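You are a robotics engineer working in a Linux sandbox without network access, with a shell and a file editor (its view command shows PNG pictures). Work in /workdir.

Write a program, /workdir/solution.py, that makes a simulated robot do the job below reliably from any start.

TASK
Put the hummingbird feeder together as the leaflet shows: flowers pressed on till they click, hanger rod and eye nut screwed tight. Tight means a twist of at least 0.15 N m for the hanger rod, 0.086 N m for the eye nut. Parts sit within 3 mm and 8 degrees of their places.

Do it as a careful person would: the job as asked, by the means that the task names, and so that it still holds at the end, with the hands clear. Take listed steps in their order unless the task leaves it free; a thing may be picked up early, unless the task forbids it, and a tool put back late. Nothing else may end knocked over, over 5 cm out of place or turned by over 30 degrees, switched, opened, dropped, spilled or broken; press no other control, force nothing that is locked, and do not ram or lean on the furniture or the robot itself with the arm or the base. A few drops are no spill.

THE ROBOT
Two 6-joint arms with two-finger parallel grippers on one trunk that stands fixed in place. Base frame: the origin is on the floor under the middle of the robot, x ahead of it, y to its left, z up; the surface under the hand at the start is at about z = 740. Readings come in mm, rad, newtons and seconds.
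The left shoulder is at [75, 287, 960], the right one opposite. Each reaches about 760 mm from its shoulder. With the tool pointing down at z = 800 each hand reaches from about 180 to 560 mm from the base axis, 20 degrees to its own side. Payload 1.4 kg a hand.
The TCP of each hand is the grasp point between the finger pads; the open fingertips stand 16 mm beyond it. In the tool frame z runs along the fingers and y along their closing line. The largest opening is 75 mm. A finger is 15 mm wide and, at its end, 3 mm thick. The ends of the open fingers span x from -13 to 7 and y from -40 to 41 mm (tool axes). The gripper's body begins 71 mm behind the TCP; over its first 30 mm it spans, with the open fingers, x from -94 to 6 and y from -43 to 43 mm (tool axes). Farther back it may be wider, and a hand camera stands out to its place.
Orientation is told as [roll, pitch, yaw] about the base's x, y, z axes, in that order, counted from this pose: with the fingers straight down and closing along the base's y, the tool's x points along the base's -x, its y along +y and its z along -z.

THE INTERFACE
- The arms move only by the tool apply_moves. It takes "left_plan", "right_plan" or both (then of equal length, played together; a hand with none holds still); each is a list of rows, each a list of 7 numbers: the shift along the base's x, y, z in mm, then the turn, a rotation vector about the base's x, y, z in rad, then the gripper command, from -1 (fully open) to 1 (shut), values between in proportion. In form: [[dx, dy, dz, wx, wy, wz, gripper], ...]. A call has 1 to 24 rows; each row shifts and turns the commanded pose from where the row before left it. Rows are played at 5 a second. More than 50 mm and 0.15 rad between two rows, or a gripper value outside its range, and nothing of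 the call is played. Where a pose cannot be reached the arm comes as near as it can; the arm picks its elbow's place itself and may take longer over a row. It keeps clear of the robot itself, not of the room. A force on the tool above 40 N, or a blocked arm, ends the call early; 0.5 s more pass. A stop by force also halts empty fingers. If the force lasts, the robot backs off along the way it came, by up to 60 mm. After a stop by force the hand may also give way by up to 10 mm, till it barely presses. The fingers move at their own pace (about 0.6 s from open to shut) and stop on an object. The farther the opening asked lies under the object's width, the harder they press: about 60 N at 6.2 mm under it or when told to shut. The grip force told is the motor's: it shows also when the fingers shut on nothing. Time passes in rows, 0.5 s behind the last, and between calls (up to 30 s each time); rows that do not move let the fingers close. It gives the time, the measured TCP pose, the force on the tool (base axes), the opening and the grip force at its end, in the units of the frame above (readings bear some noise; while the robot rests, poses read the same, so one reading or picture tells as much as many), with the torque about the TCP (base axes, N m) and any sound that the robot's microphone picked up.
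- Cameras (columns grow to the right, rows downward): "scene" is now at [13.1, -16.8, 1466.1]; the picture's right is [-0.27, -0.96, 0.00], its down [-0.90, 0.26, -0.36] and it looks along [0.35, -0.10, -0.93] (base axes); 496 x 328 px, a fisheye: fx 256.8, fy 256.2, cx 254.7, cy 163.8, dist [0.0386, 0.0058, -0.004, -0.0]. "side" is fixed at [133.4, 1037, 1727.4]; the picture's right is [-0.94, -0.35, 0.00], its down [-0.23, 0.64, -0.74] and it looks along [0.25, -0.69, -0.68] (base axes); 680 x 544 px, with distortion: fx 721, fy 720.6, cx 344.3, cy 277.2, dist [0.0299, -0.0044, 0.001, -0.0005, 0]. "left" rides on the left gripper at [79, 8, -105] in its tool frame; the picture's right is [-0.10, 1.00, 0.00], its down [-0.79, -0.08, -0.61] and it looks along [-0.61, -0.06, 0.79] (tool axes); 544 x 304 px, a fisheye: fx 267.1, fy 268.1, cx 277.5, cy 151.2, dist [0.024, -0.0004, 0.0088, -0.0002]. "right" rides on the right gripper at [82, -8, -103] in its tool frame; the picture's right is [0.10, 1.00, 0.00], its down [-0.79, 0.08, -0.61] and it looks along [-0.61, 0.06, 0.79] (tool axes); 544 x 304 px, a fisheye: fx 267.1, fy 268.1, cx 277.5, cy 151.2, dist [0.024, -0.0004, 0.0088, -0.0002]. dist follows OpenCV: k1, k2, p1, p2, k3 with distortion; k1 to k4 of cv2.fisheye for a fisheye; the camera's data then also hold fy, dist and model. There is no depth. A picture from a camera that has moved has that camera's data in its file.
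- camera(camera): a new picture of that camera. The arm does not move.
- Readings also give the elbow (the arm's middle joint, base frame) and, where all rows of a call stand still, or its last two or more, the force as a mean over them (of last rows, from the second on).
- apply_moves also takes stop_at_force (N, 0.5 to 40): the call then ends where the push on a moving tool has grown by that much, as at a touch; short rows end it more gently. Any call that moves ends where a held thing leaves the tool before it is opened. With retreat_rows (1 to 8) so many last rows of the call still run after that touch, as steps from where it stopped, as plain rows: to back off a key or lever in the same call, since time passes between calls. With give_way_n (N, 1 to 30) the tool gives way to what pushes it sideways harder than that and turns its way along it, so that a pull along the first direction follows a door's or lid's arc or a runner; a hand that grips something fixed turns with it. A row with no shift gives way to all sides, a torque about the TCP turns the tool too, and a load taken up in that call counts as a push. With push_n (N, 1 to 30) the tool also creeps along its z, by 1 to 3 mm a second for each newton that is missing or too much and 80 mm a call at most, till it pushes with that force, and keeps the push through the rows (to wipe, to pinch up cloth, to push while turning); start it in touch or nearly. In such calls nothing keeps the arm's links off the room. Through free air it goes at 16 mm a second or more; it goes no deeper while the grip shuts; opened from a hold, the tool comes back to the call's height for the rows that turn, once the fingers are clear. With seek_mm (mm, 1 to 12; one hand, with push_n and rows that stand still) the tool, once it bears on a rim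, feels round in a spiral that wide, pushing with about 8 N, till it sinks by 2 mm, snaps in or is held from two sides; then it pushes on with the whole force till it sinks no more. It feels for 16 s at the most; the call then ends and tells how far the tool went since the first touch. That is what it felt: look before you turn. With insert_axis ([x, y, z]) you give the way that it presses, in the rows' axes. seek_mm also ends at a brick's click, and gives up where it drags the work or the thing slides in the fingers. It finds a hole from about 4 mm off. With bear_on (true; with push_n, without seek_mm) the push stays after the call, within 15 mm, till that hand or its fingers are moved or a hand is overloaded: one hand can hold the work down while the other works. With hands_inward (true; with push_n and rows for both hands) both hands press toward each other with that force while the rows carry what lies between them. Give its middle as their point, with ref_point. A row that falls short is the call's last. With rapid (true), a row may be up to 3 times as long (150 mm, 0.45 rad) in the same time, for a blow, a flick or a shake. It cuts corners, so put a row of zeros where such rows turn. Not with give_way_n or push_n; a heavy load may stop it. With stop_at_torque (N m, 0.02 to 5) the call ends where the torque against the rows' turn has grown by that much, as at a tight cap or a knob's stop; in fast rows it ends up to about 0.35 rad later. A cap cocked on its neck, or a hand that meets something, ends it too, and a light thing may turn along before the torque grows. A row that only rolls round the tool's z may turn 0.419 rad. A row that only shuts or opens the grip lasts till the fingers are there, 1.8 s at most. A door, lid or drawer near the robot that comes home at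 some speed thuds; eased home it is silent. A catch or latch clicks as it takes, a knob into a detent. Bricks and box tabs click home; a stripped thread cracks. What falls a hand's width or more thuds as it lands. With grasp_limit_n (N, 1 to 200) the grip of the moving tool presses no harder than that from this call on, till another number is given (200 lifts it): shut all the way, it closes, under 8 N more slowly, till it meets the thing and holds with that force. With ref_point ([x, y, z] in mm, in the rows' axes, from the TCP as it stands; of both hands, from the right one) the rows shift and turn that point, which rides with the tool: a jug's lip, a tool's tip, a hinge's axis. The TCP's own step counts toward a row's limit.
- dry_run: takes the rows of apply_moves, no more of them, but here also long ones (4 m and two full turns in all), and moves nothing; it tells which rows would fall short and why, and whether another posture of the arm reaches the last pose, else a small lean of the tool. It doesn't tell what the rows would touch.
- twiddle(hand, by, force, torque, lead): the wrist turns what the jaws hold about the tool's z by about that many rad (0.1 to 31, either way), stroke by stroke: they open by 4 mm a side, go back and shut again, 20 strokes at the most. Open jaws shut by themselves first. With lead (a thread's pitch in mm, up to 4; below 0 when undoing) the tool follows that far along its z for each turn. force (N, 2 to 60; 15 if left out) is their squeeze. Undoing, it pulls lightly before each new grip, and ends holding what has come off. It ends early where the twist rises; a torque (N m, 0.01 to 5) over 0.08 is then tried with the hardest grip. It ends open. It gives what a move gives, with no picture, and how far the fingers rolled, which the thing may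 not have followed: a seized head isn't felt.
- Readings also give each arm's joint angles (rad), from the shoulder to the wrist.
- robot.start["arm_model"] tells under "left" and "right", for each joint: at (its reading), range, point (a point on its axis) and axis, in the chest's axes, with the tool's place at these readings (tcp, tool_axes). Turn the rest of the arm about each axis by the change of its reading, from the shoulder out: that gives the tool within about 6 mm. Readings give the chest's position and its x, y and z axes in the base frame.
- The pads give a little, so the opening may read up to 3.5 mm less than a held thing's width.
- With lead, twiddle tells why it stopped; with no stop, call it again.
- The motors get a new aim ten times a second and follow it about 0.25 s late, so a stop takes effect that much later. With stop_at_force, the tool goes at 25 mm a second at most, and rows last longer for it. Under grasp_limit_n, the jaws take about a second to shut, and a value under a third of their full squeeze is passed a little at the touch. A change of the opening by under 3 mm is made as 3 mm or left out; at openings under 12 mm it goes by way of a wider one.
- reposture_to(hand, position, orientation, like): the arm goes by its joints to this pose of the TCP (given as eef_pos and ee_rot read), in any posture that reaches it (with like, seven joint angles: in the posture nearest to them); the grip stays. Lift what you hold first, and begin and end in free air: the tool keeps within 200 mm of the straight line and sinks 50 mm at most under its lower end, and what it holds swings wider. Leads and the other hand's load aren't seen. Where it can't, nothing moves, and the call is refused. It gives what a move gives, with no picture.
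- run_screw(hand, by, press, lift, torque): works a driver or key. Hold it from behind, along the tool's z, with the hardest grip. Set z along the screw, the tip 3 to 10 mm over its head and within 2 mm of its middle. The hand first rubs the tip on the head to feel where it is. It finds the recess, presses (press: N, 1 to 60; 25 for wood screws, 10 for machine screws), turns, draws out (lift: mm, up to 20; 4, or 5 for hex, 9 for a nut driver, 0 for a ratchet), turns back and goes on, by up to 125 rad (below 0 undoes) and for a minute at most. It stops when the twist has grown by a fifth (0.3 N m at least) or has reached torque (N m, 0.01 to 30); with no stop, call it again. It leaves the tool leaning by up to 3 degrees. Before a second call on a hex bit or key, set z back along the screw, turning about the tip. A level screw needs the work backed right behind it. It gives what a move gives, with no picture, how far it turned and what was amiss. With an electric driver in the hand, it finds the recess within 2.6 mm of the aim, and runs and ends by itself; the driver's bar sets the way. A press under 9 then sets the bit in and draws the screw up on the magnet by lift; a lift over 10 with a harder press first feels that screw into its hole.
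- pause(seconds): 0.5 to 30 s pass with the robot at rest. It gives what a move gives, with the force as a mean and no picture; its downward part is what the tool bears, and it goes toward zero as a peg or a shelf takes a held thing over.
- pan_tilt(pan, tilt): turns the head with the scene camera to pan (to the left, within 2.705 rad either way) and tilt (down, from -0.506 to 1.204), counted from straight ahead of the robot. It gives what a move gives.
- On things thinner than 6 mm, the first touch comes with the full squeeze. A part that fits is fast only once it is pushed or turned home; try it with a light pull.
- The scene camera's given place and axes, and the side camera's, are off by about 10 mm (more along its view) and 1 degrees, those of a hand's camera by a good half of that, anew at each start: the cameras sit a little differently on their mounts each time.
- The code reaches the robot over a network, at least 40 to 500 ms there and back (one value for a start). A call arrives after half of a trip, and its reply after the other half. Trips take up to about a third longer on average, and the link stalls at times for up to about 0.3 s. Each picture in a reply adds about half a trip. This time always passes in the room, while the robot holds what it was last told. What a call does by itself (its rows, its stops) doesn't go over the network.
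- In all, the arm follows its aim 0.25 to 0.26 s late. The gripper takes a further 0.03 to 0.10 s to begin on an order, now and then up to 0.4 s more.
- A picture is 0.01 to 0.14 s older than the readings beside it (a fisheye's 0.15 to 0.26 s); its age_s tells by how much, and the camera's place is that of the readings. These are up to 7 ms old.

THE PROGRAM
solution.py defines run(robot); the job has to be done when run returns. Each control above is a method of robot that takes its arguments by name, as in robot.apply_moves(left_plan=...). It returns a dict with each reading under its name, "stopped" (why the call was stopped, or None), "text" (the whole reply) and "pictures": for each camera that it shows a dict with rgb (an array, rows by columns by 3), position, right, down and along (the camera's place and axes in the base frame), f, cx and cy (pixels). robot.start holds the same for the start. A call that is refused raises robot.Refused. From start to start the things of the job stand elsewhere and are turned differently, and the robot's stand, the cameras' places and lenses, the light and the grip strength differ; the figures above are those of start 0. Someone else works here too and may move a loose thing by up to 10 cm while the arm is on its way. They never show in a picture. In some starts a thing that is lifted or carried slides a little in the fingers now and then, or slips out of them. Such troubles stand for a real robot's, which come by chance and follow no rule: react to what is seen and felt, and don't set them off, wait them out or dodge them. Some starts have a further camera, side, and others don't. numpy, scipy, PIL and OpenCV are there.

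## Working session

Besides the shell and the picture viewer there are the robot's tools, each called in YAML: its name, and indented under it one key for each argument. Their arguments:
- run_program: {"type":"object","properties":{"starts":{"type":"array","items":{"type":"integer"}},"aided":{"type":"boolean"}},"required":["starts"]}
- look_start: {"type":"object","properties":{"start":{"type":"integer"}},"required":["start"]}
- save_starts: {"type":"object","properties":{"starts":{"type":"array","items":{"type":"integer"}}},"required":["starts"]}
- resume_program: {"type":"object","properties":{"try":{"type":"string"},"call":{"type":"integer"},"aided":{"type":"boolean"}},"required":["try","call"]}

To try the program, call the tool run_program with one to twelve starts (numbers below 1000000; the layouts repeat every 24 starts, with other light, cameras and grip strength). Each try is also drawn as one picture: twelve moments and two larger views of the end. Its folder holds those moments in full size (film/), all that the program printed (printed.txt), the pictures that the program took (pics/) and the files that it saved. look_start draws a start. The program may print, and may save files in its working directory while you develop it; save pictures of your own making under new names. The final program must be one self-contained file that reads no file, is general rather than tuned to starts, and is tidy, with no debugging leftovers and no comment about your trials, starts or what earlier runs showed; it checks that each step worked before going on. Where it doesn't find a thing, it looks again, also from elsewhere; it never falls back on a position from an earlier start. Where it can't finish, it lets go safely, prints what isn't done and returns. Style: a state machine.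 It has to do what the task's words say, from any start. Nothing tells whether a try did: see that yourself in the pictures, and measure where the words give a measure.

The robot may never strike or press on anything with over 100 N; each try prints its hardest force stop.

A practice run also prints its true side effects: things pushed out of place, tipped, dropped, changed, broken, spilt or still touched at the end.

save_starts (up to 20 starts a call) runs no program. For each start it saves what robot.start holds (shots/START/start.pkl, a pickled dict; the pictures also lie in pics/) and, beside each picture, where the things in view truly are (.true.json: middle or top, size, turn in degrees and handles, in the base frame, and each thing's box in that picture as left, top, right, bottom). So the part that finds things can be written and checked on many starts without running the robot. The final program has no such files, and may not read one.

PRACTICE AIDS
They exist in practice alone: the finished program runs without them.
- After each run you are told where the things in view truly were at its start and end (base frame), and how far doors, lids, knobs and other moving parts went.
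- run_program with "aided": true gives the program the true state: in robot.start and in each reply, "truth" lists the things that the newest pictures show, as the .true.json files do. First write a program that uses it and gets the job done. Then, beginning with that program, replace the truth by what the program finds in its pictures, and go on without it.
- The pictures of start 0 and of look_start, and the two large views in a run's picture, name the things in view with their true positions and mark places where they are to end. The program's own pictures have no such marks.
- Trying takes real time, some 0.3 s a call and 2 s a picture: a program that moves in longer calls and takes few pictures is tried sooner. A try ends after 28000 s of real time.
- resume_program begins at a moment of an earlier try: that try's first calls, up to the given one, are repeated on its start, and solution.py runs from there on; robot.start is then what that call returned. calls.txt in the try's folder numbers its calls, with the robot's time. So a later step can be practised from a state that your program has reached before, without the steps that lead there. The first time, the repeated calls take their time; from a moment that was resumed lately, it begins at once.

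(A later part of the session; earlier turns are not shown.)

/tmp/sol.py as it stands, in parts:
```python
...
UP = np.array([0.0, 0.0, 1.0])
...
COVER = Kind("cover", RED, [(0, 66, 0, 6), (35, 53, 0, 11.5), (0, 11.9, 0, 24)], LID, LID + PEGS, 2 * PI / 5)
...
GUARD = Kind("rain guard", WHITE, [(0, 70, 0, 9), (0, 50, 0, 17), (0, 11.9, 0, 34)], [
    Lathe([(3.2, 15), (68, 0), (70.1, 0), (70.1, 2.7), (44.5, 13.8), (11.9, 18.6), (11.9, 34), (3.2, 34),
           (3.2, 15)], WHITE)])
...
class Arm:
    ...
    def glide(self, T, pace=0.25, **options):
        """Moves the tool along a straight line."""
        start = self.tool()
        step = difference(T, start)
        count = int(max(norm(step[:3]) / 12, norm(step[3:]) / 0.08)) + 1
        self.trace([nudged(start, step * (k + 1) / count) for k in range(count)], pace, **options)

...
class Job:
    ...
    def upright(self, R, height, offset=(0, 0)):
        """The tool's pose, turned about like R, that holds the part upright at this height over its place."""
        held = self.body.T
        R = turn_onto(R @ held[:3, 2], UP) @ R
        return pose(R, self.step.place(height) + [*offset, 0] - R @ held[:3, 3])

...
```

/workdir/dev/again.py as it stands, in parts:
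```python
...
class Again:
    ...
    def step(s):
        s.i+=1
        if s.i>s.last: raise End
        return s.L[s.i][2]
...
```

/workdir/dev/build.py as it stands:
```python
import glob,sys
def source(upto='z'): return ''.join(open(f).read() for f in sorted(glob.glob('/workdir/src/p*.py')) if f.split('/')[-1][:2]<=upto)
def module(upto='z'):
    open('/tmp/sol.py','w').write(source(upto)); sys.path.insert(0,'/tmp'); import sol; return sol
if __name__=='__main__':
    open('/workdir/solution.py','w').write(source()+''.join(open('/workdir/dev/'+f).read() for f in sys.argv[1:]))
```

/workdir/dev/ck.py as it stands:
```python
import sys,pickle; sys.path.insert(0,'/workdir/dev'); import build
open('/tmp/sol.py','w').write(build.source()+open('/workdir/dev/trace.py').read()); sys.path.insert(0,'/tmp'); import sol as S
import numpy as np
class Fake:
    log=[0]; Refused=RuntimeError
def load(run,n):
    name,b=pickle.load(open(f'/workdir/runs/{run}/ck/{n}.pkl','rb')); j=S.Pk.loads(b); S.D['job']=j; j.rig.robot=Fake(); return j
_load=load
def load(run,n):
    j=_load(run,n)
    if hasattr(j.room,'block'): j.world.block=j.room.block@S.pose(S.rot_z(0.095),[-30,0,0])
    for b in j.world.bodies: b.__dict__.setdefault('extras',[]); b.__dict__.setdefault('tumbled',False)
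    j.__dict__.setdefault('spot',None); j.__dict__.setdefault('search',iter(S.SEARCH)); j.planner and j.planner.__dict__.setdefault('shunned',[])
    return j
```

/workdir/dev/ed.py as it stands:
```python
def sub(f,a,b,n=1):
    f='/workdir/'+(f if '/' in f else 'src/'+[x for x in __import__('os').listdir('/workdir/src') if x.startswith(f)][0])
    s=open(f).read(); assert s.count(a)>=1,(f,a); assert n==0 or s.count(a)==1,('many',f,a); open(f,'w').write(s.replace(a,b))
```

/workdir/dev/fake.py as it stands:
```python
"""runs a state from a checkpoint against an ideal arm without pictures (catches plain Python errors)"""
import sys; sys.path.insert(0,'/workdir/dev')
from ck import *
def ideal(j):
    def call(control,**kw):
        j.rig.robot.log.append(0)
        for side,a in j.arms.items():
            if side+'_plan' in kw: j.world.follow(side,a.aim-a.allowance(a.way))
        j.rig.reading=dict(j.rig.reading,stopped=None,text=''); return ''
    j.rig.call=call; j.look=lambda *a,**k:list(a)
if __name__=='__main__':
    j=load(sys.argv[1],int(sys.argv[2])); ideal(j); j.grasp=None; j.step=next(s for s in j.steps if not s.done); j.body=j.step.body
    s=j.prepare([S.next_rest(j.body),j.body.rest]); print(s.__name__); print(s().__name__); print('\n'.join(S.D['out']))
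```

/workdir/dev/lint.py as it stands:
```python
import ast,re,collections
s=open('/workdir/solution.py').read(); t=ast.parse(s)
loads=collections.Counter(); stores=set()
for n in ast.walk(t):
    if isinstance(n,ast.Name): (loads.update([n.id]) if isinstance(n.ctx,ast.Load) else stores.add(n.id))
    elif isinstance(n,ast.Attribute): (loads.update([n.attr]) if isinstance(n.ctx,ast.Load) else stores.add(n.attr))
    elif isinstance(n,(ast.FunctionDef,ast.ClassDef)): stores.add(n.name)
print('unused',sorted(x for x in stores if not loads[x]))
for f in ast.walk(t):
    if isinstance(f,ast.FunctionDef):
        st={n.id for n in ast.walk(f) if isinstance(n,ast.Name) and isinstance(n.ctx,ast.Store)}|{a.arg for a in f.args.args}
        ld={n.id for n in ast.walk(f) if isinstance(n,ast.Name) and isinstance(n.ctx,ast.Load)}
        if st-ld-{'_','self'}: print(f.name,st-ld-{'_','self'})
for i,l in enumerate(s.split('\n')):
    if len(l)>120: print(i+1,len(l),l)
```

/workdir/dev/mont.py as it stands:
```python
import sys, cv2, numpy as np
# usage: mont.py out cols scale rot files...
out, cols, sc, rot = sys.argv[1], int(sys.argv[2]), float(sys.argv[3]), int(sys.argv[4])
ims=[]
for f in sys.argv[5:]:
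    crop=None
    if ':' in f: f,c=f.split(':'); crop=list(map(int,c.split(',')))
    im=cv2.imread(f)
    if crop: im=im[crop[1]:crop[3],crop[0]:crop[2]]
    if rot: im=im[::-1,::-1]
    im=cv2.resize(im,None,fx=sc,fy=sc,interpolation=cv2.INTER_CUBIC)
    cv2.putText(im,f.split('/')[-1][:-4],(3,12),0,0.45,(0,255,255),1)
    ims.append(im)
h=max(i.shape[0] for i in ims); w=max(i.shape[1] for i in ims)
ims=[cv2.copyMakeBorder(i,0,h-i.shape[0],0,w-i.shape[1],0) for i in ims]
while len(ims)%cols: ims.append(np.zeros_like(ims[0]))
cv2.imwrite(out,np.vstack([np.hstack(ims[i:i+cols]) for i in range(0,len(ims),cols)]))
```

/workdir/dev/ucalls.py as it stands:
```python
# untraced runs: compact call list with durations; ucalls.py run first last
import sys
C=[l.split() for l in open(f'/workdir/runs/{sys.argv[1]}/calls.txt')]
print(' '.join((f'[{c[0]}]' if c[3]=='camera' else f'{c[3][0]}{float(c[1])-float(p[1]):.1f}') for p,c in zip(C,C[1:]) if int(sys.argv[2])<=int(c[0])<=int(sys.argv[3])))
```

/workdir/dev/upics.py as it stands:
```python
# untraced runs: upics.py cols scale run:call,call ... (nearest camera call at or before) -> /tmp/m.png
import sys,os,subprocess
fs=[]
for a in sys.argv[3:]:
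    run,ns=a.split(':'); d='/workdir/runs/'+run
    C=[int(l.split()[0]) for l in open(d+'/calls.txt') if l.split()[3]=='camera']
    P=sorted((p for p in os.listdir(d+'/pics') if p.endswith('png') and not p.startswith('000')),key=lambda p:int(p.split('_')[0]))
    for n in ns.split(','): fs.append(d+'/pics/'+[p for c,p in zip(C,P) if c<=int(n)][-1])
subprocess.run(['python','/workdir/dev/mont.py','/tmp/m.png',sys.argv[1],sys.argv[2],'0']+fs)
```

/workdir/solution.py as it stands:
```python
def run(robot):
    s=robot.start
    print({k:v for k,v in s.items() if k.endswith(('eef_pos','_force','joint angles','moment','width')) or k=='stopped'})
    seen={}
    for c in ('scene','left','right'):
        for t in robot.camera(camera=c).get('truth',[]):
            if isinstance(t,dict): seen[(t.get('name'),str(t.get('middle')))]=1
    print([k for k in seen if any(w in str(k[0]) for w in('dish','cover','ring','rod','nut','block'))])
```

```bash
cd /workdir && python - <<'EOF'
import sys; sys.path.insert(0,'dev')
from ed import sub
sub('p9','''        """Brings the held part over its pin and lowers it there, feeling round for the pin if it misses."""
''','''        """Brings the held part over its pin and lowers it there, feeling round for the pin if it misses.

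        A wide part is first held aside, so that the pin can be seen, and is borne up as it passes over the pin.
        """
''')
sub('p9','''        aside = R[:2, 1] * (body.kind.radius + 25) * (body.kind in (COVER, GUARD))
''','''        wide = body.kind in (COVER, GUARD)
        aside = R[:2, 1] * (body.kind.radius + 25) * wide
''')
sub('p9','''            arm.glide(self.upright(R, step.clear))
            if self.feel''','''            arm.glide(self.upright(R, step.clear), force=1.5 * UP if wide else None)
            if self.feel''')
EOF
python dev/build.py && python dev/lint.py && cp -r src bak/src_052 && (timeout 500 python dev/fake.py 039_start297 593 | tail -5); md5sum solution.py; grep -n "def fit" -A28 solution.py | sed -n 18,60p
```

```text
unused ['_', '__init__']
   8   settled [-0. -0.  0. -0. -0. -0.] 
   9   dip  [1.7, 3.3, 1.2]
  10   glide [18.5 -0.6 28.6]  [1.7, 3.3, 1.2]
  13   glide [20.  -1.3 25.9]  [1.7, 3.3, 1.2]
  14   glide [-0.7  0.  -0.5]  [1.7, 3.3, 1.2]
00385acb93b40a433bc9469771b49351  solution.py
1042-        plain = distance < 330 and fit.count > 25
1043-        if fit.score < GOOD_FIT or fit.surprise > 5.5:
1044-            return False if plain else None
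1045-        world.absorb_fit(H, fit, doubt)
1046-        body.sure |= plain and from_above(camera[0], world.pose(body)[:2, 3])
1047-        if body.turn_matters and not body.turn_known and distance < (230 if body.kind is FLOWER else 380):
1048-            self.find_turn(view, body)
1049-        return True
1050-
1051-    def find_turn(self, view, body):
1052-        """Tries all turns of a part's spokes, pegs or petals against the picture."""
1053-        kind, camera = body.kind, self.world.camera_frame(view)[0]
--
1833:    def fitting_turn(self, step, side, held, places, opening, ignore, headings=AROUND):
1834-        """The best orientation of the tool for holding a part upright at all these places, or None."""
1835-        R = turns(rot_z, headings) @ turn_onto(DOWN @ held[:3, 2], UP) @ DOWN
1836-        tools = [stacked(R, place - R @ held[:3, 3]) for place in places]
1837-        joints = [self.joints(side, poses) for poses in tools]
1838-        costs = np.max([strain(q) for q in joints], 0)
1839-        if step.thread:
1840-            costs = np.where(np.isfinite(costs), abs(SIDES[side] * joints[0][:, 5] - WOUND_BACK), np.inf)
1841-
1842-        def further(batch):
1843-            gaps = [self.room.clearance(side, poses[batch], opening, ignore=ignore) for poses in tools]
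1844-            return tightness(np.min([*gaps, pushing_gaps(side, joints[-1][batch], step.pushes[-1], opening)], 0))
1845-
1846-        best, _ = cheapest(costs, further)
1847-        return None if best is None else R[best]
1848-
1849-    def choose_site(self, dish):
1850-        """Where to build: within reach of both hands, with as little as possible to clear away."""
1851-        spots = np.vstack([dish.T[:2, 3], np.mgrid[290:470:10, -200:201:10].reshape(2, -1).T])
1852-        left, right = (np.linalg.norm(spots - arm_base(side)[:2], axis=1) for side in SIDES)
1853-        costs = (np.maximum(left - 395, 0) / 10 + np.maximum(right - 450, 0) / 20 + (left + right) / 400
1854-                 + np.maximum(110 - self.room.inside_table(spots), 0) / 5 + np.maximum(300 - spots[:, 0], 0) / 20
1855-                 + 0.8 * (np.arange(len(spots)) > 0))
1856-        ground = np.c_[spots, np.full(len(spots), TABLE_Z)]
1857-        costs += np.maximum(60 - self.room.furniture_gap(ground) + SITE_RADIUS / 2, 0) / 10 + 2 * self.aversion(ground)
1858-        for body in self.world.known():
1859-            if body is not dish:
1860-                spare = self.spare(body, spots)
1861-                costs += (spare < 8) * (1 + body.kind.radius / 200) + 0.2 * np.clip(1 - spare / 30, 0, 1)
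--
```

run_program:
  starts: [437,446]

```text
start 437: the program ran to its end; ended at 1526 s after 784 calls; force stops 0; side effects: none; picture: runs/052_start437/film.png
truly, at the start (base frame, mm): nectar dish middle [488.0, 7.0, 776.0], turned -91.0 degrees; perch ring middle [494.0, 206.0, 750.0], turned -87.0 degrees; feeder cover middle [532.0, -207.0, 752.0], turned -99.0 degrees; rain guard middle [382.0, 409.0, 757.0], turned -5.0 degrees; ant moat middle [625.0, -353.0, 752.0], turned 156.0 degrees; feeding flower middle [341.0, -101.0, 749.0], turned -24.0 degrees; feeding flower middle [369.0, -7.0, 749.0], turned 157.0 degrees; feeding flower middle [329.0, -238.0, 749.0], turned -25.0 degrees; feeding flower middle [335.0, -422.0, 749.0], turned -44.0 degrees; feeding flower middle [459.0, -483.0, 749.0], turned 155.0 degrees; hanger rod middle [699.0, 340.0, 797.0], turned -119.0 degrees; eye nut middle [694.0, 420.0, 748.0], turned 83.0 degrees
truly, at the end (base frame, mm): nectar dish middle [280.0, 113.0, 776.0], turned -174.0 degrees; perch ring middle [281.0, 114.0, 774.0], turned 170.0 degrees; feeder cover middle [280.0, 113.0, 788.0], turned -31.0 degrees; rain guard middle [280.0, 113.0, 853.0], turned -109.0 degrees; ant moat middle [280.0, 113.0, 881.0], turned -152.0 degrees; feeding flower middle [237.0, 123.0, 794.0], turned -108.0 degrees; feeding flower middle [276.0, 157.0, 794.0], turned 71.0 degrees; feeding flower middle [258.0, 75.0, 794.0], turned -67.0 degrees; feeding flower middle [309.0, 80.0, 794.0], turned -137.0 degrees; feeding flower middle [321.0, 131.0, 794.0], turned 52.0 degrees; hanger rod middle [280.0, 113.0, 852.0], turned -145.0 degrees; eye nut middle [280.0, 113.0, 918.0], turned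 -164.0 degrees
The feeder is put together.

start 446: the program ran to its end; ended at 1641 s after 789 calls; force stops 0; side effects: none; picture: runs/052_start446/film.png
truly, at the start (base frame, mm): nectar dish middle [515.0, 120.0, 776.0], turned -89.0 degrees; perch ring middle [510.0, 305.0, 750.0], turned -90.0 degrees; feeder cover middle [344.0, -108.0, 752.0], turned 96.0 degrees; rain guard middle [378.0, 557.0, 757.0], turned 80.0 degrees; ant moat middle [567.0, -304.0, 752.0], turned 177.0 degrees; feeding flower middle [387.0, 110.0, 749.0], turned 122.0 degrees; feeding flower middle [575.0, -218.0, 749.0], turned 166.0 degrees; feeding flower middle [385.0, -220.0, 749.0], turned 18.0 degrees; feeding flower middle [635.0, -131.0, 749.0], turned 149.0 degrees; feeding flower middle [633.0, -61.0, 749.0], turned 173.0 degrees; hanger rod middle [634.0, 509.0, 797.0], turned -106.0 degrees; eye nut middle [327.0, 280.0, 748.0], turned 5.0 degrees; drilled block middle [625.0, 480.0, 746.0], turned -106.0 degrees
truly, at the end (base frame, mm): nectar dish middle [300.0, 82.0, 776.0], turned 179.0 degrees; perch ring middle [300.0, 83.0, 774.0], turned 164.0 degrees; feeder cover middle [299.0, 83.0, 788.0], turned 9.0 degrees; rain guard middle [300.0, 83.0, 853.0], turned -42.0 degrees; ant moat middle [300.0, 82.0, 881.0], turned 178.0 degrees; feeding flower middle [343.0, 75.0, 794.0], turned 49.0 degrees; feeding flower middle [260.0, 63.0, 794.0], turned -149.0 degrees; feeding flower middle [306.0, 39.0, 794.0], turned 31.0 degrees; feeding flower middle [268.0, 114.0, 794.0], turned 154.0 degrees; feeding flower middle [319.0, 122.0, 794.0], turned 122.0 degrees; hanger rod middle [300.0, 82.0, 852.0], turned -126.0 degrees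; eye nut middle [300.0, 82.0, 918.0], turned -172.0 degrees
Trouble: the fingers have not closed on the hanger rod.
The feeder is put together.
```

```bash
cd /workdir && python dev/ucalls.py 052_start446 280 540
```

```text
a1.3 a1.3 a1.3 a1.3 a1.8 a2.6 [286] a4.1 a3.7 [289] a3.1 a1.9 [292] a3.0 a1.2 a1.3 a1.3 a2.5 a2.7 a1.7 a1.7 a1.7 a2.5 [303] r1.5 a4.7 a4.7 [307] a1.8 a2.0 [310] a2.5 [312] a1.5 a1.2 a1.3 a1.3 a1.9 a2.5 [319] a5.1 a4.9 [322] a3.3 a1.9 [325] a2.9 a1.4 a2.7 a2.5 a1.7 a1.7 a1.7 a1.7 a2.6 [335] r1.6 a3.4 a3.5 a5.1 [340] a2.3 a2.3 [343] a2.0 [345] a1.8 [347] a1.8 [349] a2.4 [351] a2.4 a1.3 a2.9 a1.7 a1.7 a3.7 [358] a3.2 [360] a2.3 a2.1 [363] a2.8 [365] a1.5 a1.3 a1.3 a1.3 a2.1 a3.5 [372] a5.3 [374] a2.2 a1.3 a1.9 a2.5 a2.9 [380] r1.2 a3.4 [383] a1.8 a2.4 [386] a2.3 [388] a2.4 [390] a1.4 a1.3 a1.3 a1.3 a1.5 a2.0 a2.5 [398] a4.8 a4.2 [401] a1.9 a2.0 [404] a2.7 a1.3 a1.4 a2.7 a2.5 a3.1 a3.1 a3.1 a3.1 a1.7 a1.7 r0.9 a4.8 a4.7 [419] a1.5 a1.7 a3.1 a3.1 a3.1 a3.2 a1.7 a1.7 a4.7 a4.7 [430] a1.4 a1.7 a3.2 a3.1 a3.1 a3.1 a1.7 a1.6 r0.9 a4.8 a4.7 [442] a1.4 a1.7 a3.3 a3.1 a3.1 a3.1 a1.7 a1.7 a4.8 a4.7 [453] a1.8 a3.1 a3.1 a3.2 a3.1 a1.7 a1.7 r0.9 a4.7 a4.8 [464] a1.9 a3.1 a3.1 a3.1 a3.1 a1.7 a1.7 a4.7 a4.7 [474] a1.9 a3.1 a3.1 a3.1 a3.1 a1.7 a1.6 r0.9 a4.7 a4.8 [485] a1.9 a3.1 a3.1 a3.1 a3.1 a1.7 a1.7 a4.8 a4.7 [495] a1.8 a3.2 a3.2 a3.1 a3.1 a1.7 a1.7 r0.9 a4.7 a4.7 [506] a1.8 a3.1 a3.2 a3.1 a3.3 a1.7 a1.7 a4.7 a4.7 [516] a1.5 a1.6 a3.2 a3.1 a3.1 a1.9 a1.9 a1.7 a1.8 a3.9 [527] r1.1 a4.1 a3.9 [531] a1.9 a1.9 [534] a2.4 [536] a2.1 a2.4 [539] a3.9
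```

```bash
cd /workdir && python dev/upics.py 3 1 052_start446:340,343,345,347,349,351,358,365,372
```

```text
(no output)
```

View /tmp/m.png

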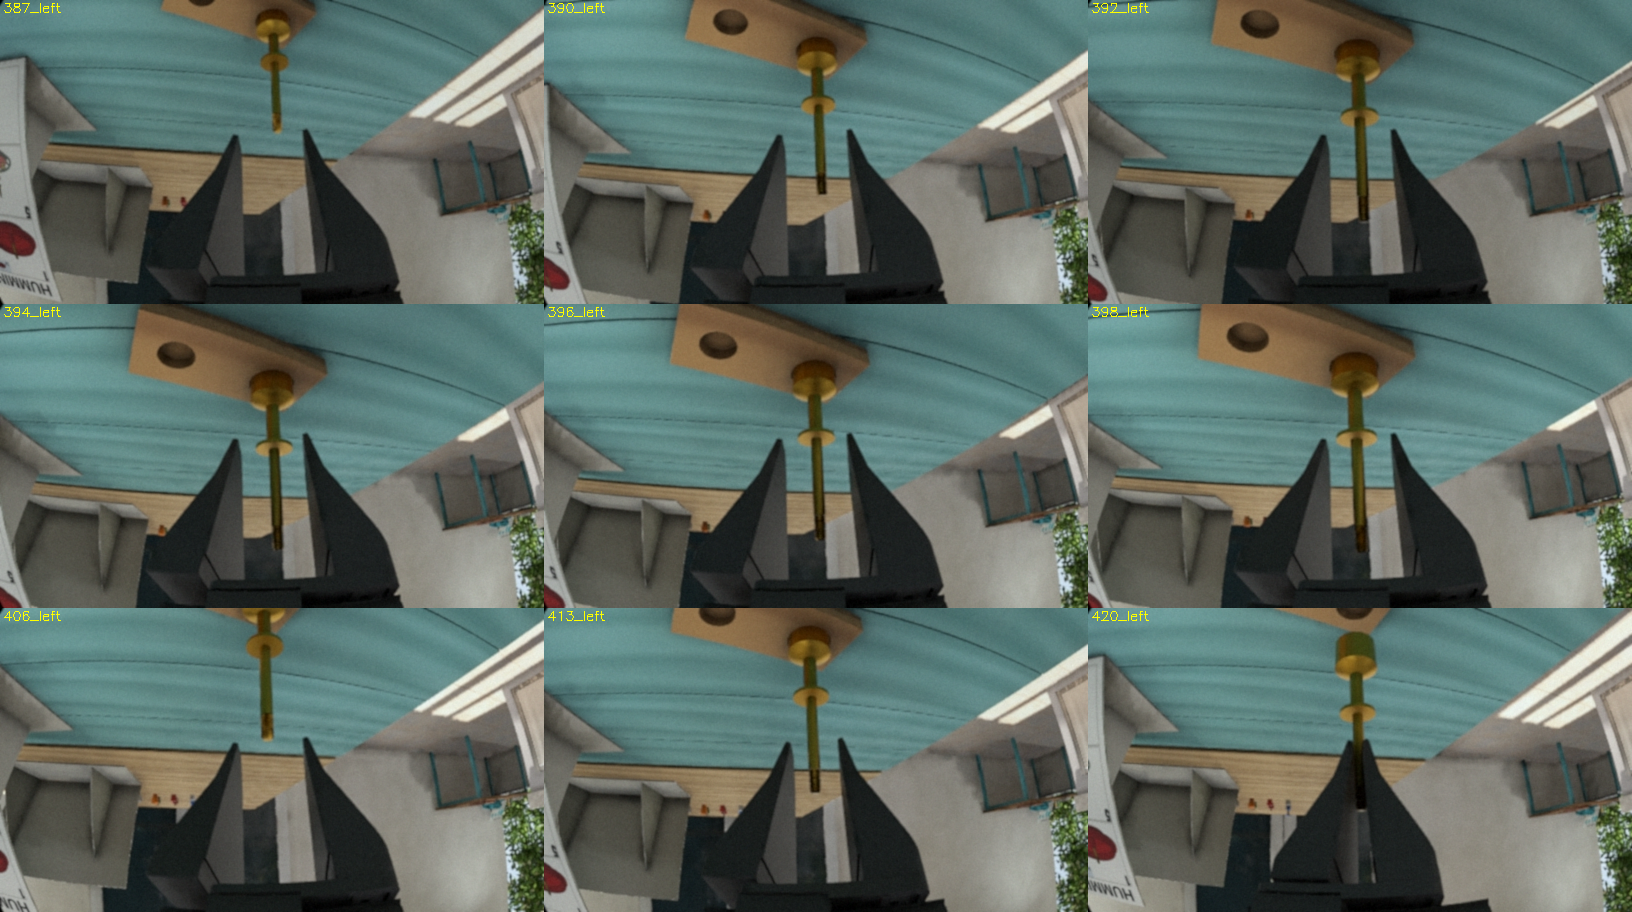

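run_program:
  starts: [448,449,450,451,452,453,454,455,456,457,458,459]

```text
start 448: the program ran to its end; ended at 1685 s after 790 calls; force stops 0; side effects: none; picture: runs/053_start448/film.png
truly, at the start (base frame, mm): nectar dish middle [589.0, 186.0, 776.0], turned -1.0 degrees; perch ring middle [367.0, 303.0, 750.0], turned 72.0 degrees; feeder cover middle [324.0, -290.0, 752.0], turned -93.0 degrees; rain guard middle [465.0, 568.0, 757.0], turned 91.0 degrees; ant moat middle [415.0, -129.0, 752.0], turned 63.0 degrees; feeding flower middle [568.0, -180.0, 749.0], turned -4.0 degrees; feeding flower middle [442.0, 23.0, 749.0], turned -43.0 degrees; feeding flower middle [589.0, -43.0, 749.0], turned -40.0 degrees; feeding flower middle [436.0, -283.0, 749.0], turned -141.0 degrees; feeding flower middle [500.0, -246.0, 749.0], turned 77.0 degrees; hanger rod middle [645.0, 362.0, 797.0], turned -59.0 degrees; eye nut middle [721.0, 505.0, 748.0], turned -160.0 degrees; drilled block middle [660.0, 336.0, 746.0], turned -59.0 degrees
truly, at the end (base frame, mm): nectar dish middle [304.0, 92.0, 776.0], turned -151.0 degrees; perch ring middle [305.0, 93.0, 774.0], turned -78.0 degrees; feeder cover middle [304.0, 93.0, 788.0], turned -158.0 degrees; rain guard middle [305.0, 92.0, 853.0], turned -13.0 degrees; ant moat middle [305.0, 92.0, 881.0], turned -93.0 degrees; feeding flower middle [288.0, 134.0, 794.0], turned 179.0 degrees; feeding flower middle [342.0, 69.0, 794.0], turned -129.0 degrees; feeding flower middle [338.0, 121.0, 794.0], turned -111.0 degrees; feeding flower middle [293.0, 50.0, 794.0], turned -145.0 degrees; feeding flower middle [260.0, 90.0, 794.0], turned -12.0 degrees; hanger rod middle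 [304.0, 92.0, 852.0], turned -128.0 degrees; eye nut middle [304.0, 92.0, 918.0], turned 147.0 degrees
The feeder is put together.

start 449: the program ran to its end; ended at 1521 s after 790 calls; force stops 0; side effects: none; picture: runs/053_start449/film.png
truly, at the start (base frame, mm): nectar dish middle [494.0, 109.0, 776.0], turned 88.0 degrees; perch ring middle [469.0, 332.0, 750.0], turned -112.0 degrees; feeder cover middle [440.0, -118.0, 752.0], turned -98.0 degrees; rain guard middle [391.0, 588.0, 757.0], turned 0.0 degrees; ant moat middle [512.0, -288.0, 752.0], turned 109.0 degrees; feeding flower middle [310.0, -318.0, 749.0], turned -150.0 degrees; feeding flower middle [620.0, 0.0, 749.0], turned 6.0 degrees; feeding flower middle [605.0, -106.0, 749.0], turned 113.0 degrees; feeding flower middle [314.0, -196.0, 749.0], turned -144.0 degrees; feeding flower middle [419.0, -309.0, 749.0], turned -24.0 degrees; hanger rod middle [708.0, 414.0, 797.0], turned -50.0 degrees; eye nut middle [638.0, 140.0, 748.0], turned 89.0 degrees
truly, at the end (base frame, mm): nectar dish middle [301.0, 31.0, 776.0], turned 4.0 degrees; perch ring middle [301.0, 32.0, 774.0], turned 146.0 degrees; feeder cover middle [300.0, 31.0, 788.0], turned -134.0 degrees; rain guard middle [301.0, 31.0, 853.0], turned -139.0 degrees; ant moat middle [301.0, 31.0, 881.0], turned 57.0 degrees; feeding flower middle [261.0, 10.0, 794.0], turned 155.0 degrees; feeding flower middle [319.0, 71.0, 794.0], turned -44.0 degrees; feeding flower middle [268.0, 62.0, 794.0], turned 123.0 degrees; feeding flower middle [344.0, 25.0, 794.0], turned 114.0 degrees; feeding flower middle [308.0, -12.0, 794.0], turned -10.0 degrees; hanger rod middle [301.0, 31.0, 852.0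], turned -74.0 degrees; eye nut middle [301.0, 31.0, 918.0], turned -174.0 degrees
Trouble: stopped in row 10 (left hand): the held thing left the tool; the commanded pose is now the measured one.
The feeder is put together.

start 450: the program ran to its end; ended at 1980 s after 890 calls; force stops 0; side effects: none; picture: runs/053_start450/film.png
truly, at the start (base frame, mm): nectar dish middle [503.0, 57.0, 776.0], turned -86.0 degrees; perch ring middle [414.0, 283.0, 750.0], turned 166.0 degrees; feeder cover middle [418.0, -119.0, 752.0], turned -73.0 degrees; rain guard middle [597.0, 529.0, 757.0], turned -97.0 degrees; ant moat middle [773.0, -252.0, 752.0], turned 119.0 degrees; feeding flower middle [699.0, -391.0, 749.0], turned 147.0 degrees; feeding flower middle [415.0, -284.0, 749.0], turned -19.0 degrees; feeding flower middle [588.0, -128.0, 749.0], turned -132.0 degrees; feeding flower middle [528.0, -280.0, 749.0], turned 175.0 degrees; feeding flower middle [559.0, -362.0, 749.0], turned 91.0 degrees; hanger rod middle [697.0, 402.0, 797.0], turned -92.0 degrees; eye nut middle [579.0, 246.0, 748.0], turned 45.0 degrees
truly, at the end (base frame, mm): nectar dish middle [297.0, 47.0, 776.0], turned 165.0 degrees; perch ring middle [296.0, 47.0, 774.0], turned 44.0 degrees; feeder cover middle [296.0, 47.0, 788.0], turned -136.0 degrees; rain guard middle [297.0, 46.0, 853.0], turned 153.0 degrees; ant moat middle [297.0, 46.0, 881.0], turned 52.0 degrees; feeding flower middle [257.0, 27.0, 794.0], turned 89.0 degrees; feeding flower middle [339.0, 39.0, 794.0], turned -109.0 degrees; feeding flower middle [302.0, 3.0, 794.0], turned -147.0 degrees; feeding flower middle [317.0, 85.0, 794.0], turned 145.0 degrees; feeding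 flower middle [266.0, 78.0, 794.0], turned 131.0 degrees; hanger rod middle [297.0, 47.0, 852.0], turned -136.0 degrees; eye nut middle [297.0, 47.0, 918.0], turned -168.0 degrees
Trouble: the fingers have not closed on the ant moat.
Trouble: the ant moat is not to be seen where it should be.
The feeder is put together.

start 451: the program ran to its end; ended at 1634 s after 730 calls; force stops 0; side effects: none; picture: runs/053_start451/film.png
truly, at the start (base frame, mm): nectar dish middle [418.0, -261.0, 776.0], turned -134.0 degrees; perch ring middle [543.0, -103.0, 750.0], turned -133.0 degrees; feeder cover middle [288.0, -362.0, 752.0], turned 51.0 degrees; rain guard middle [617.0, 110.0, 757.0], turned -50.0 degrees; ant moat middle [144.0, -607.0, 752.0], turned -116.0 degrees; feeding flower middle [224.0, -464.0, 749.0], turned -130.0 degrees; feeding flower middle [433.0, -420.0, 749.0], turned 116.0 degrees; feeding flower middle [244.0, -518.0, 749.0], turned 129.0 degrees; feeding flower middle [59.0, -636.0, 749.0], turned -28.0 degrees; feeding flower middle [427.0, -672.0, 749.0], turned -170.0 degrees; hanger rod middle [772.0, -153.0, 797.0], turned -118.0 degrees; eye nut middle [567.0, -324.0, 748.0], turned -126.0 degrees
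truly, at the end (base frame, mm): nectar dish middle [331.0, 7.0, 776.0], turned -169.0 degrees; perch ring middle [330.0, 8.0, 774.0], turned 143.0 degrees; feeder cover middle [331.0, 8.0, 788.0], turned 36.0 degrees; rain guard middle [331.0, 8.0, 853.0], turned 147.0 degrees; ant moat middle [331.0, 8.0, 881.0], turned -60.0 degrees; feeding flower middle [331.0, 52.0, 794.0], turned -45.0 degrees; feeding flower middle [373.0, 21.0, 794.0], turned 64.0 degrees; feeding flower middle [289.0, 22.0, 794.0], turned 79.0 degrees; feeding flower middle [357.0, -28.0, 794.0], turned 94.0 degrees; feeding flower middle [305.0, -28.0, 794.0], turned 108.0 degrees; hanger rod middle [331.0, 7.0, 852.0], turned -53.0 degrees; eye nut middle [331.0, 7.0, 918.0], turned -72.0 degrees
The feeder is put together.

start 452: the program ran to its end; ended at 1604 s after 799 calls; force stops 0; side effects: none; picture: runs/053_start452/film.png
truly, at the start (base frame, mm): nectar dish middle [573.0, -4.0, 776.0], turned -105.0 degrees; perch ring middle [504.0, 201.0, 750.0], turned -88.0 degrees; feeder cover middle [495.0, -199.0, 752.0], turned -101.0 degrees; rain guard middle [495.0, 417.0, 757.0], turned 25.0 degrees; ant moat middle [513.0, -379.0, 752.0], turned 130.0 degrees; feeding flower middle [646.0, -153.0, 749.0], turned -64.0 degrees; feeding flower middle [306.0, -225.0, 749.0], turned -68.0 degrees; feeding flower middle [530.0, -453.0, 749.0], turned 119.0 degrees; feeding flower middle [622.0, -430.0, 749.0], turned 165.0 degrees; feeding flower middle [346.0, 13.0, 749.0], turned 88.0 degrees; hanger rod middle [644.0, 415.0, 797.0], turned -84.0 degrees; eye nut middle [321.0, 150.0, 748.0], turned 19.0 degrees; drilled block middle [647.0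, 385.0, 746.0], turned -84.0 degrees
truly, at the end (base frame, mm): nectar dish middle [290.0, -6.0, 776.0], turned -175.0 degrees; perch ring middle [290.0, -5.0, 774.0], turned 158.0 degrees; feeder cover middle [290.0, -6.0, 788.0], turned -157.0 degrees; rain guard middle [290.0, -6.0, 853.0], turned -77.0 degrees; ant moat middle [290.0, -6.0, 881.0], turned 145.0 degrees; feeding flower middle [273.0, 35.0, 794.0], turned -119.0 degrees; feeding flower middle [328.0, -28.0, 794.0], turned 164.0 degrees; feeding flower middle [246.0, -10.0, 794.0], turned 5.0 degrees; feeding flower middle [323.0, 23.0, 794.0], turned -12.0 degrees; hanger rod middle [290.0, -6.0, 852.0], turned -144.0 degrees; eye nut middle [290.0, -6.0, 918.0], turned 105.0 degrees
Trouble: the flower can't be fitted as it is held.
Trouble: stopped in row 5 (right hand): the held thing left the tool; the commanded pose is now the measured one.
The feeder is put together.

start 453: the program ran to its end; ended at 1599 s after 798 calls; force stops 0; side effects: none; picture: runs/053_start453/film.png
truly, at the start (base frame, mm): nectar dish middle [470.0, 111.0, 776.0], turned -94.0 degrees; perch ring middle [388.0, 344.0, 750.0], turned -93.0 degrees; feeder cover middle [246.0, 12.0, 752.0], turned -3.0 degrees; rain guard middle [470.0, 558.0, 757.0], turned 116.0 degrees; ant moat middle [402.0, -395.0, 752.0], turned 26.0 degrees; feeding flower middle [762.0, -144.0, 749.0], turned -28.0 degrees; feeding flower middle [352.0, -6.0, 749.0], turned 51.0 degrees; feeding flower middle [603.0, -199.0, 749.0], turned -27.0 degrees; feeding flower middle [528.0, -249.0, 749.0], turned -161.0 degrees; feeding flower middle [498.0, -144.0, 749.0], turned -64.0 degrees; hanger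 rod middle [638.0, 499.0, 797.0], turned -54.0 degrees; eye nut middle [646.0, 324.0, 748.0], turned -134.0 degrees
truly, at the end (base frame, mm): nectar dish middle [300.0, 0.0, 776.0], turned -164.0 degrees; perch ring middle [301.0, 0.0, 774.0], turned 177.0 degrees; feeder cover middle [300.0, 0.0, 788.0], turned -59.0 degrees; rain guard middle [301.0, 0.0, 853.0], turned -8.0 degrees; ant moat middle [301.0, -1.0, 881.0], turned 20.0 degrees; feeding flower middle [262.0, -23.0, 794.0], turned -99.0 degrees; feeding flower middle [310.0, -43.0, 794.0], turned 16.0 degrees; feeding flower middle [267.0, 28.0, 794.0], turned 8.0 degrees; feeding flower middle [317.0, 40.0, 794.0], turned -152.0 degrees; feeding flower middle [344.0, -4.0, 794.0], turned 4.0 degrees; hanger rod middle [300.0, 0.0, 852.0], turned -68.0 degrees; eye nut middle [300.0, 0.0, 918.0], turned -173.0 degrees
The feeder is put together.

start 454: the program ran to its end; ended at 1735 s after 771 calls; force stops 0; side effects: none; picture: runs/053_start454/film.png
truly, at the start (base frame, mm): nectar dish middle [481.0, -128.0, 776.0], turned -176.0 degrees; perch ring middle [481.0, 185.0, 750.0], turned -82.0 degrees; feeder cover middle [502.0, -504.0, 752.0], turned -163.0 degrees; rain guard middle [561.0, 421.0, 757.0], turned -156.0 degrees; ant moat middle [419.0, -346.0, 752.0], turned -45.0 degrees; feeding flower middle [351.0, -158.0, 749.0], turned -23.0 degrees; feeding flower middle [559.0, -260.0, 749.0], turned 162.0 degrees; feeding flower middle [597.0, -113.0, 749.0], turned 37.0 degrees; feeding flower middle [247.0, -368.0, 749.0], turned 73.0 degrees; feeding flower middle [548.0, -324.0, 749.0], turned 105.0 degrees; hanger rod middle [680.0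, 212.0, 797.0], turned -93.0 degrees; eye nut middle [457.0, 21.0, 748.0], turned 137.0 degrees; drilled block middle [678.0, 182.0, 746.0], turned -93.0 degrees
truly, at the end (base frame, mm): nectar dish middle [299.0, 83.0, 776.0], turned 135.0 degrees; perch ring middle [300.0, 84.0, 774.0], turned 177.0 degrees; feeder cover middle [299.0, 83.0, 788.0], turned -116.0 degrees; rain guard middle [299.0, 83.0, 853.0], turned -175.0 degrees; ant moat middle [299.0, 82.0, 881.0], turned -122.0 degrees; feeding flower middle [305.0, 127.0, 794.0], turned -59.0 degrees; feeding flower middle [268.0, 52.0, 794.0], turned -172.0 degrees; feeding flower middle [259.0, 103.0, 794.0], turned -45.0 degrees; feeding flower middle [319.0, 45.0, 794.0], turned 155.0 degrees; feeding flower middle [342.0, 91.0, 794.0], turned 88.0 degrees; hanger rod middle [299.0, 83.0, 852.0], turned -115.0 degrees; eye nut middle [299.0, 83.0, 918.0], turned -166.0 degrees
The feeder is put together.

start 455: the program ran to its end; ended at 1480 s after 769 calls; force stops 0; side effects: none; picture: runs/053_start455/film.png
truly, at the start (base frame, mm): nectar dish middle [349.0, 83.0, 776.0], turned -18.0 degrees; perch ring middle [469.0, 319.0, 750.0], turned -68.0 degrees; feeder cover middle [295.0, -291.0, 752.0], turned -176.0 degrees; rain guard middle [462.0, 553.0, 757.0], turned 162.0 degrees; ant moat middle [517.0, 35.0, 752.0], turned -89.0 degrees; feeding flower middle [407.0, -101.0, 749.0], turned 84.0 degrees; feeding flower middle [571.0, -75.0, 749.0], turned 111.0 degrees; feeding flower middle [534.0, 137.0, 749.0], turned 175.0 degrees; feeding flower middle [467.0, -209.0, 749.0], turned -17.0 degrees; feeding flower middle [647.0, -118.0, 749.0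], turned -40.0 degrees; hanger rod middle [714.0, 427.0, 797.0], turned -63.0 degrees; eye nut middle [675.0, 540.0, 748.0], turned -61.0 degrees
truly, at the end (base frame, mm): nectar dish middle [301.0, 32.0, 776.0], turned 103.0 degrees; perch ring middle [300.0, 30.0, 774.0], turned 12.0 degrees; feeder cover middle [302.0, 32.0, 788.0], turned 3.0 degrees; rain guard middle [301.0, 32.0, 853.0], turned -32.0 degrees; ant moat middle [301.0, 32.0, 881.0], turned -132.0 degrees; feeding flower middle [261.0, 16.0, 794.0], turned 165.0 degrees; feeding flower middle [325.0, 69.0, 794.0], turned -122.0 degrees; feeding flower middle [304.0, -12.0, 794.0], turned -3.0 degrees; feeding flower middle [344.0, 21.0, 794.0], turned -149.0 degrees; feeding flower middle [274.0, 66.0, 794.0], turned 166.0 degrees; hanger rod middle [301.0, 32.0, 852.0], turned 111.0 degrees; eye nut middle [301.0, 32.0, 918.0], turned 97.0 degrees
The feeder is put together.

start 456: the program ran to its end; ended at 1467 s after 756 calls; force stops 0; side effects: none; picture: runs/053_start456/film.png
truly, at the start (base frame, mm): nectar dish middle [528.0, -49.0, 776.0], turned -84.0 degrees; perch ring middle [460.0, 187.0, 750.0], turned -101.0 degrees; feeder cover middle [519.0, -503.0, 752.0], turned 17.0 degrees; rain guard middle [398.0, 409.0, 757.0], turned 158.0 degrees; ant moat middle [481.0, -170.0, 752.0], turned 84.0 degrees; feeding flower middle [400.0, -182.0, 749.0], turned 77.0 degrees; feeding flower middle [460.0, -283.0, 749.0], turned 69.0 degrees; feeding flower middle [537.0, -340.0, 749.0], turned -39.0 degrees; feeding flower middle [379.0, -302.0, 749.0], turned 66.0 degrees; feeding flower middle [697.0, -261.0, 749.0], turned 22.0 degrees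; hanger rod middle [659.0, 346.0, 797.0], turned -86.0 degrees; eye nut middle [539.0, 400.0, 748.0], turned 129.0 degrees
truly, at the end (base frame, mm): nectar dish middle [304.0, 2.0, 776.0], turned -131.0 degrees; perch ring middle [305.0, 2.0, 774.0], turned 169.0 degrees; feeder cover middle [303.0, 2.0, 788.0], turned -60.0 degrees; rain guard middle [304.0, 2.0, 853.0], turned 92.0 degrees; ant moat middle [303.0, 2.0, 881.0], turned 90.0 degrees; feeding flower middle [313.0, -41.0, 794.0], turned 69.0 degrees; feeding flower middle [321.0, 43.0, 794.0], turned 46.0 degrees; feeding flower middle [270.0, 32.0, 794.0], turned -65.0 degrees; feeding flower middle [347.0, -2.0, 794.0], turned -2.0 degrees; feeding flower middle [265.0, -20.0, 794.0], turned -34.0 degrees; hanger rod middle [304.0, 2.0, 852.0], turned -114.0 degrees; eye nut middle [304.0, 2.0, 918.0], turned 10.0 degrees
The feeder is put together.

start 457: the program ran to its end; ended at 1587 s after 777 calls; force stops 0; side effects: none; picture: runs/053_start457/film.png
truly, at the start (base frame, mm): nectar dish middle [487.0, 58.0, 776.0], turned -96.0 degrees; perch ring middle [435.0, 281.0, 750.0], turned -110.0 degrees; feeder cover middle [301.0, 2.0, 752.0], turned 68.0 degrees; rain guard middle [388.0, 542.0, 757.0], turned 70.0 degrees; ant moat middle [665.0, 32.0, 752.0], turned 4.0 degrees; feeding flower middle [686.0, -97.0, 749.0], turned -149.0 degrees; feeding flower middle [563.0, -468.0, 749.0], turned -2.0 degrees; feeding flower middle [406.0, -195.0, 749.0], turned 28.0 degrees; feeding flower middle [568.0, -247.0, 749.0], turned 92.0 degrees; feeding flower middle [482.0, -131.0, 749.0], turned -115.0 degrees; hanger rod middle [605.0, 478.0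, 797.0], turned -87.0 degrees; eye nut middle [652.0, 269.0, 748.0], turned 70.0 degrees; drilled block middle [607.0, 448.0, 746.0], turned -87.0 degrees
truly, at the end (base frame, mm): nectar dish middle [308.0, -6.0, 776.0], turned 113.0 degrees; perch ring middle [308.0, -6.0, 774.0], turned 95.0 degrees; feeder cover middle [308.0, -6.0, 788.0], turned -57.0 degrees; rain guard middle [307.0, -5.0, 853.0], turned 44.0 degrees; ant moat middle [307.0, -6.0, 881.0], turned -121.0 degrees; feeding flower middle [323.0, 36.0, 794.0], turned 151.0 degrees; feeding flower middle [273.0, 22.0, 794.0], turned -111.0 degrees; feeding flower middle [271.0, -29.0, 794.0], turned -47.0 degrees; feeding flower middle [351.0, -8.0, 794.0], turned 97.0 degrees; feeding flower middle [319.0, -48.0, 794.0], turned 76.0 degrees; hanger rod middle [308.0, -6.0, 852.0], turned -178.0 degrees; eye nut middle [308.0, -6.0, 918.0], turned -162.0 degrees
The feeder is put together.

start 458: the program ran to its end; ended at 1502 s after 727 calls; force stops 0; side effects: none; picture: runs/053_start458/film.png
truly, at the start (base frame, mm): nectar dish middle [561.0, -19.0, 776.0], turned -95.0 degrees; perch ring middle [471.0, 242.0, 750.0], turned -97.0 degrees; feeder cover middle [341.0, 4.0, 752.0], turned -167.0 degrees; rain guard middle [421.0, 502.0, 757.0], turned 104.0 degrees; ant moat middle [497.0, -314.0, 752.0], turned -178.0 degrees; feeding flower middle [246.0, -156.0, 749.0], turned 54.0 degrees; feeding flower middle [393.0, -248.0, 749.0], turned 80.0 degrees; feeding flower middle [657.0, -170.0, 749.0], turned -164.0 degrees; feeding flower middle [585.0, -231.0, 749.0], turned -113.0 degrees; feeding flower middle [453.0, -457.0, 749.0], turned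 -98.0 degrees; hanger rod middle [659.0, 377.0, 797.0], turned -78.0 degrees; eye nut middle [661.0, 185.0, 748.0], turned -46.0 degrees
truly, at the end (base frame, mm): nectar dish middle [303.0, 9.0, 776.0], turned -137.0 degrees; perch ring middle [304.0, 9.0, 774.0], turned -175.0 degrees; feeder cover middle [303.0, 9.0, 788.0], turned 127.0 degrees; rain guard middle [303.0, 9.0, 853.0], turned 34.0 degrees; ant moat middle [303.0, 9.0, 881.0], turned 155.0 degrees; feeding flower middle [339.0, -16.0, 794.0], turned 33.0 degrees; feeding flower middle [338.0, 35.0, 794.0], turned 17.0 degrees; feeding flower middle [259.0, 8.0, 794.0], turned 112.0 degrees; feeding flower middle [288.0, 50.0, 794.0], turned -6.0 degrees; feeding flower middle [290.0, -33.0, 794.0], turned -99.0 degrees; hanger rod middle [303.0, 9.0, 852.0], turned -103.0 degrees; eye nut middle [303.0, 9.0, 918.0], turned -162.0 degrees
The feeder is put together.

start 459: the program ran to its end; ended at 1505 s after 771 calls; force stops 0; side effects: none; picture: runs/053_start459/film.png
truly, at the start (base frame, mm): nectar dish middle [435.0, -14.0, 776.0], turned 147.0 degrees; perch ring middle [457.0, 215.0, 750.0], turned -90.0 degrees; feeder cover middle [483.0, -263.0, 752.0], turned -159.0 degrees; rain guard middle [411.0, 457.0, 757.0], turned 66.0 degrees; ant moat middle [660.0, -163.0, 752.0], turned -50.0 degrees; feeding flower middle [366.0, -414.0, 749.0], turned 44.0 degrees; feeding flower middle [659.0, -296.0, 749.0], turned 67.0 degrees; feeding flower middle [678.0, -49.0, 749.0], turned 177.0 degrees; feeding flower middle [568.0, -398.0, 749.0], turned -103.0 degrees; feeding flower middle [304.0, -238.0, 749.0], turned 169.0 degrees; hanger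 rod middle [652.0, 367.0, 797.0], turned -60.0 degrees; eye nut middle [646.0, 53.0, 748.0], turned -70.0 degrees
truly, at the end (base frame, mm): nectar dish middle [304.0, 9.0, 776.0], turned 87.0 degrees; perch ring middle [304.0, 9.0, 774.0], turned 164.0 degrees; feeder cover middle [304.0, 9.0, 788.0], turned 170.0 degrees; rain guard middle [304.0, 9.0, 853.0], turned -90.0 degrees; ant moat middle [304.0, 9.0, 881.0], turned -85.0 degrees; feeding flower middle [312.0, 53.0, 794.0], turned 48.0 degrees; feeding flower middle [265.0, 30.0, 794.0], turned 32.0 degrees; feeding flower middle [347.0, 15.0, 794.0], turned 79.0 degrees; feeding flower middle [272.0, -21.0, 794.0], turned -36.0 degrees; feeding flower middle [323.0, -30.0, 794.0], turned -180.0 degrees; hanger rod middle [304.0, 9.0, 852.0], turned -100.0 degrees; eye nut middle [304.0, 9.0, 918.0], turned -66.0 degrees
The feeder is put together.
```

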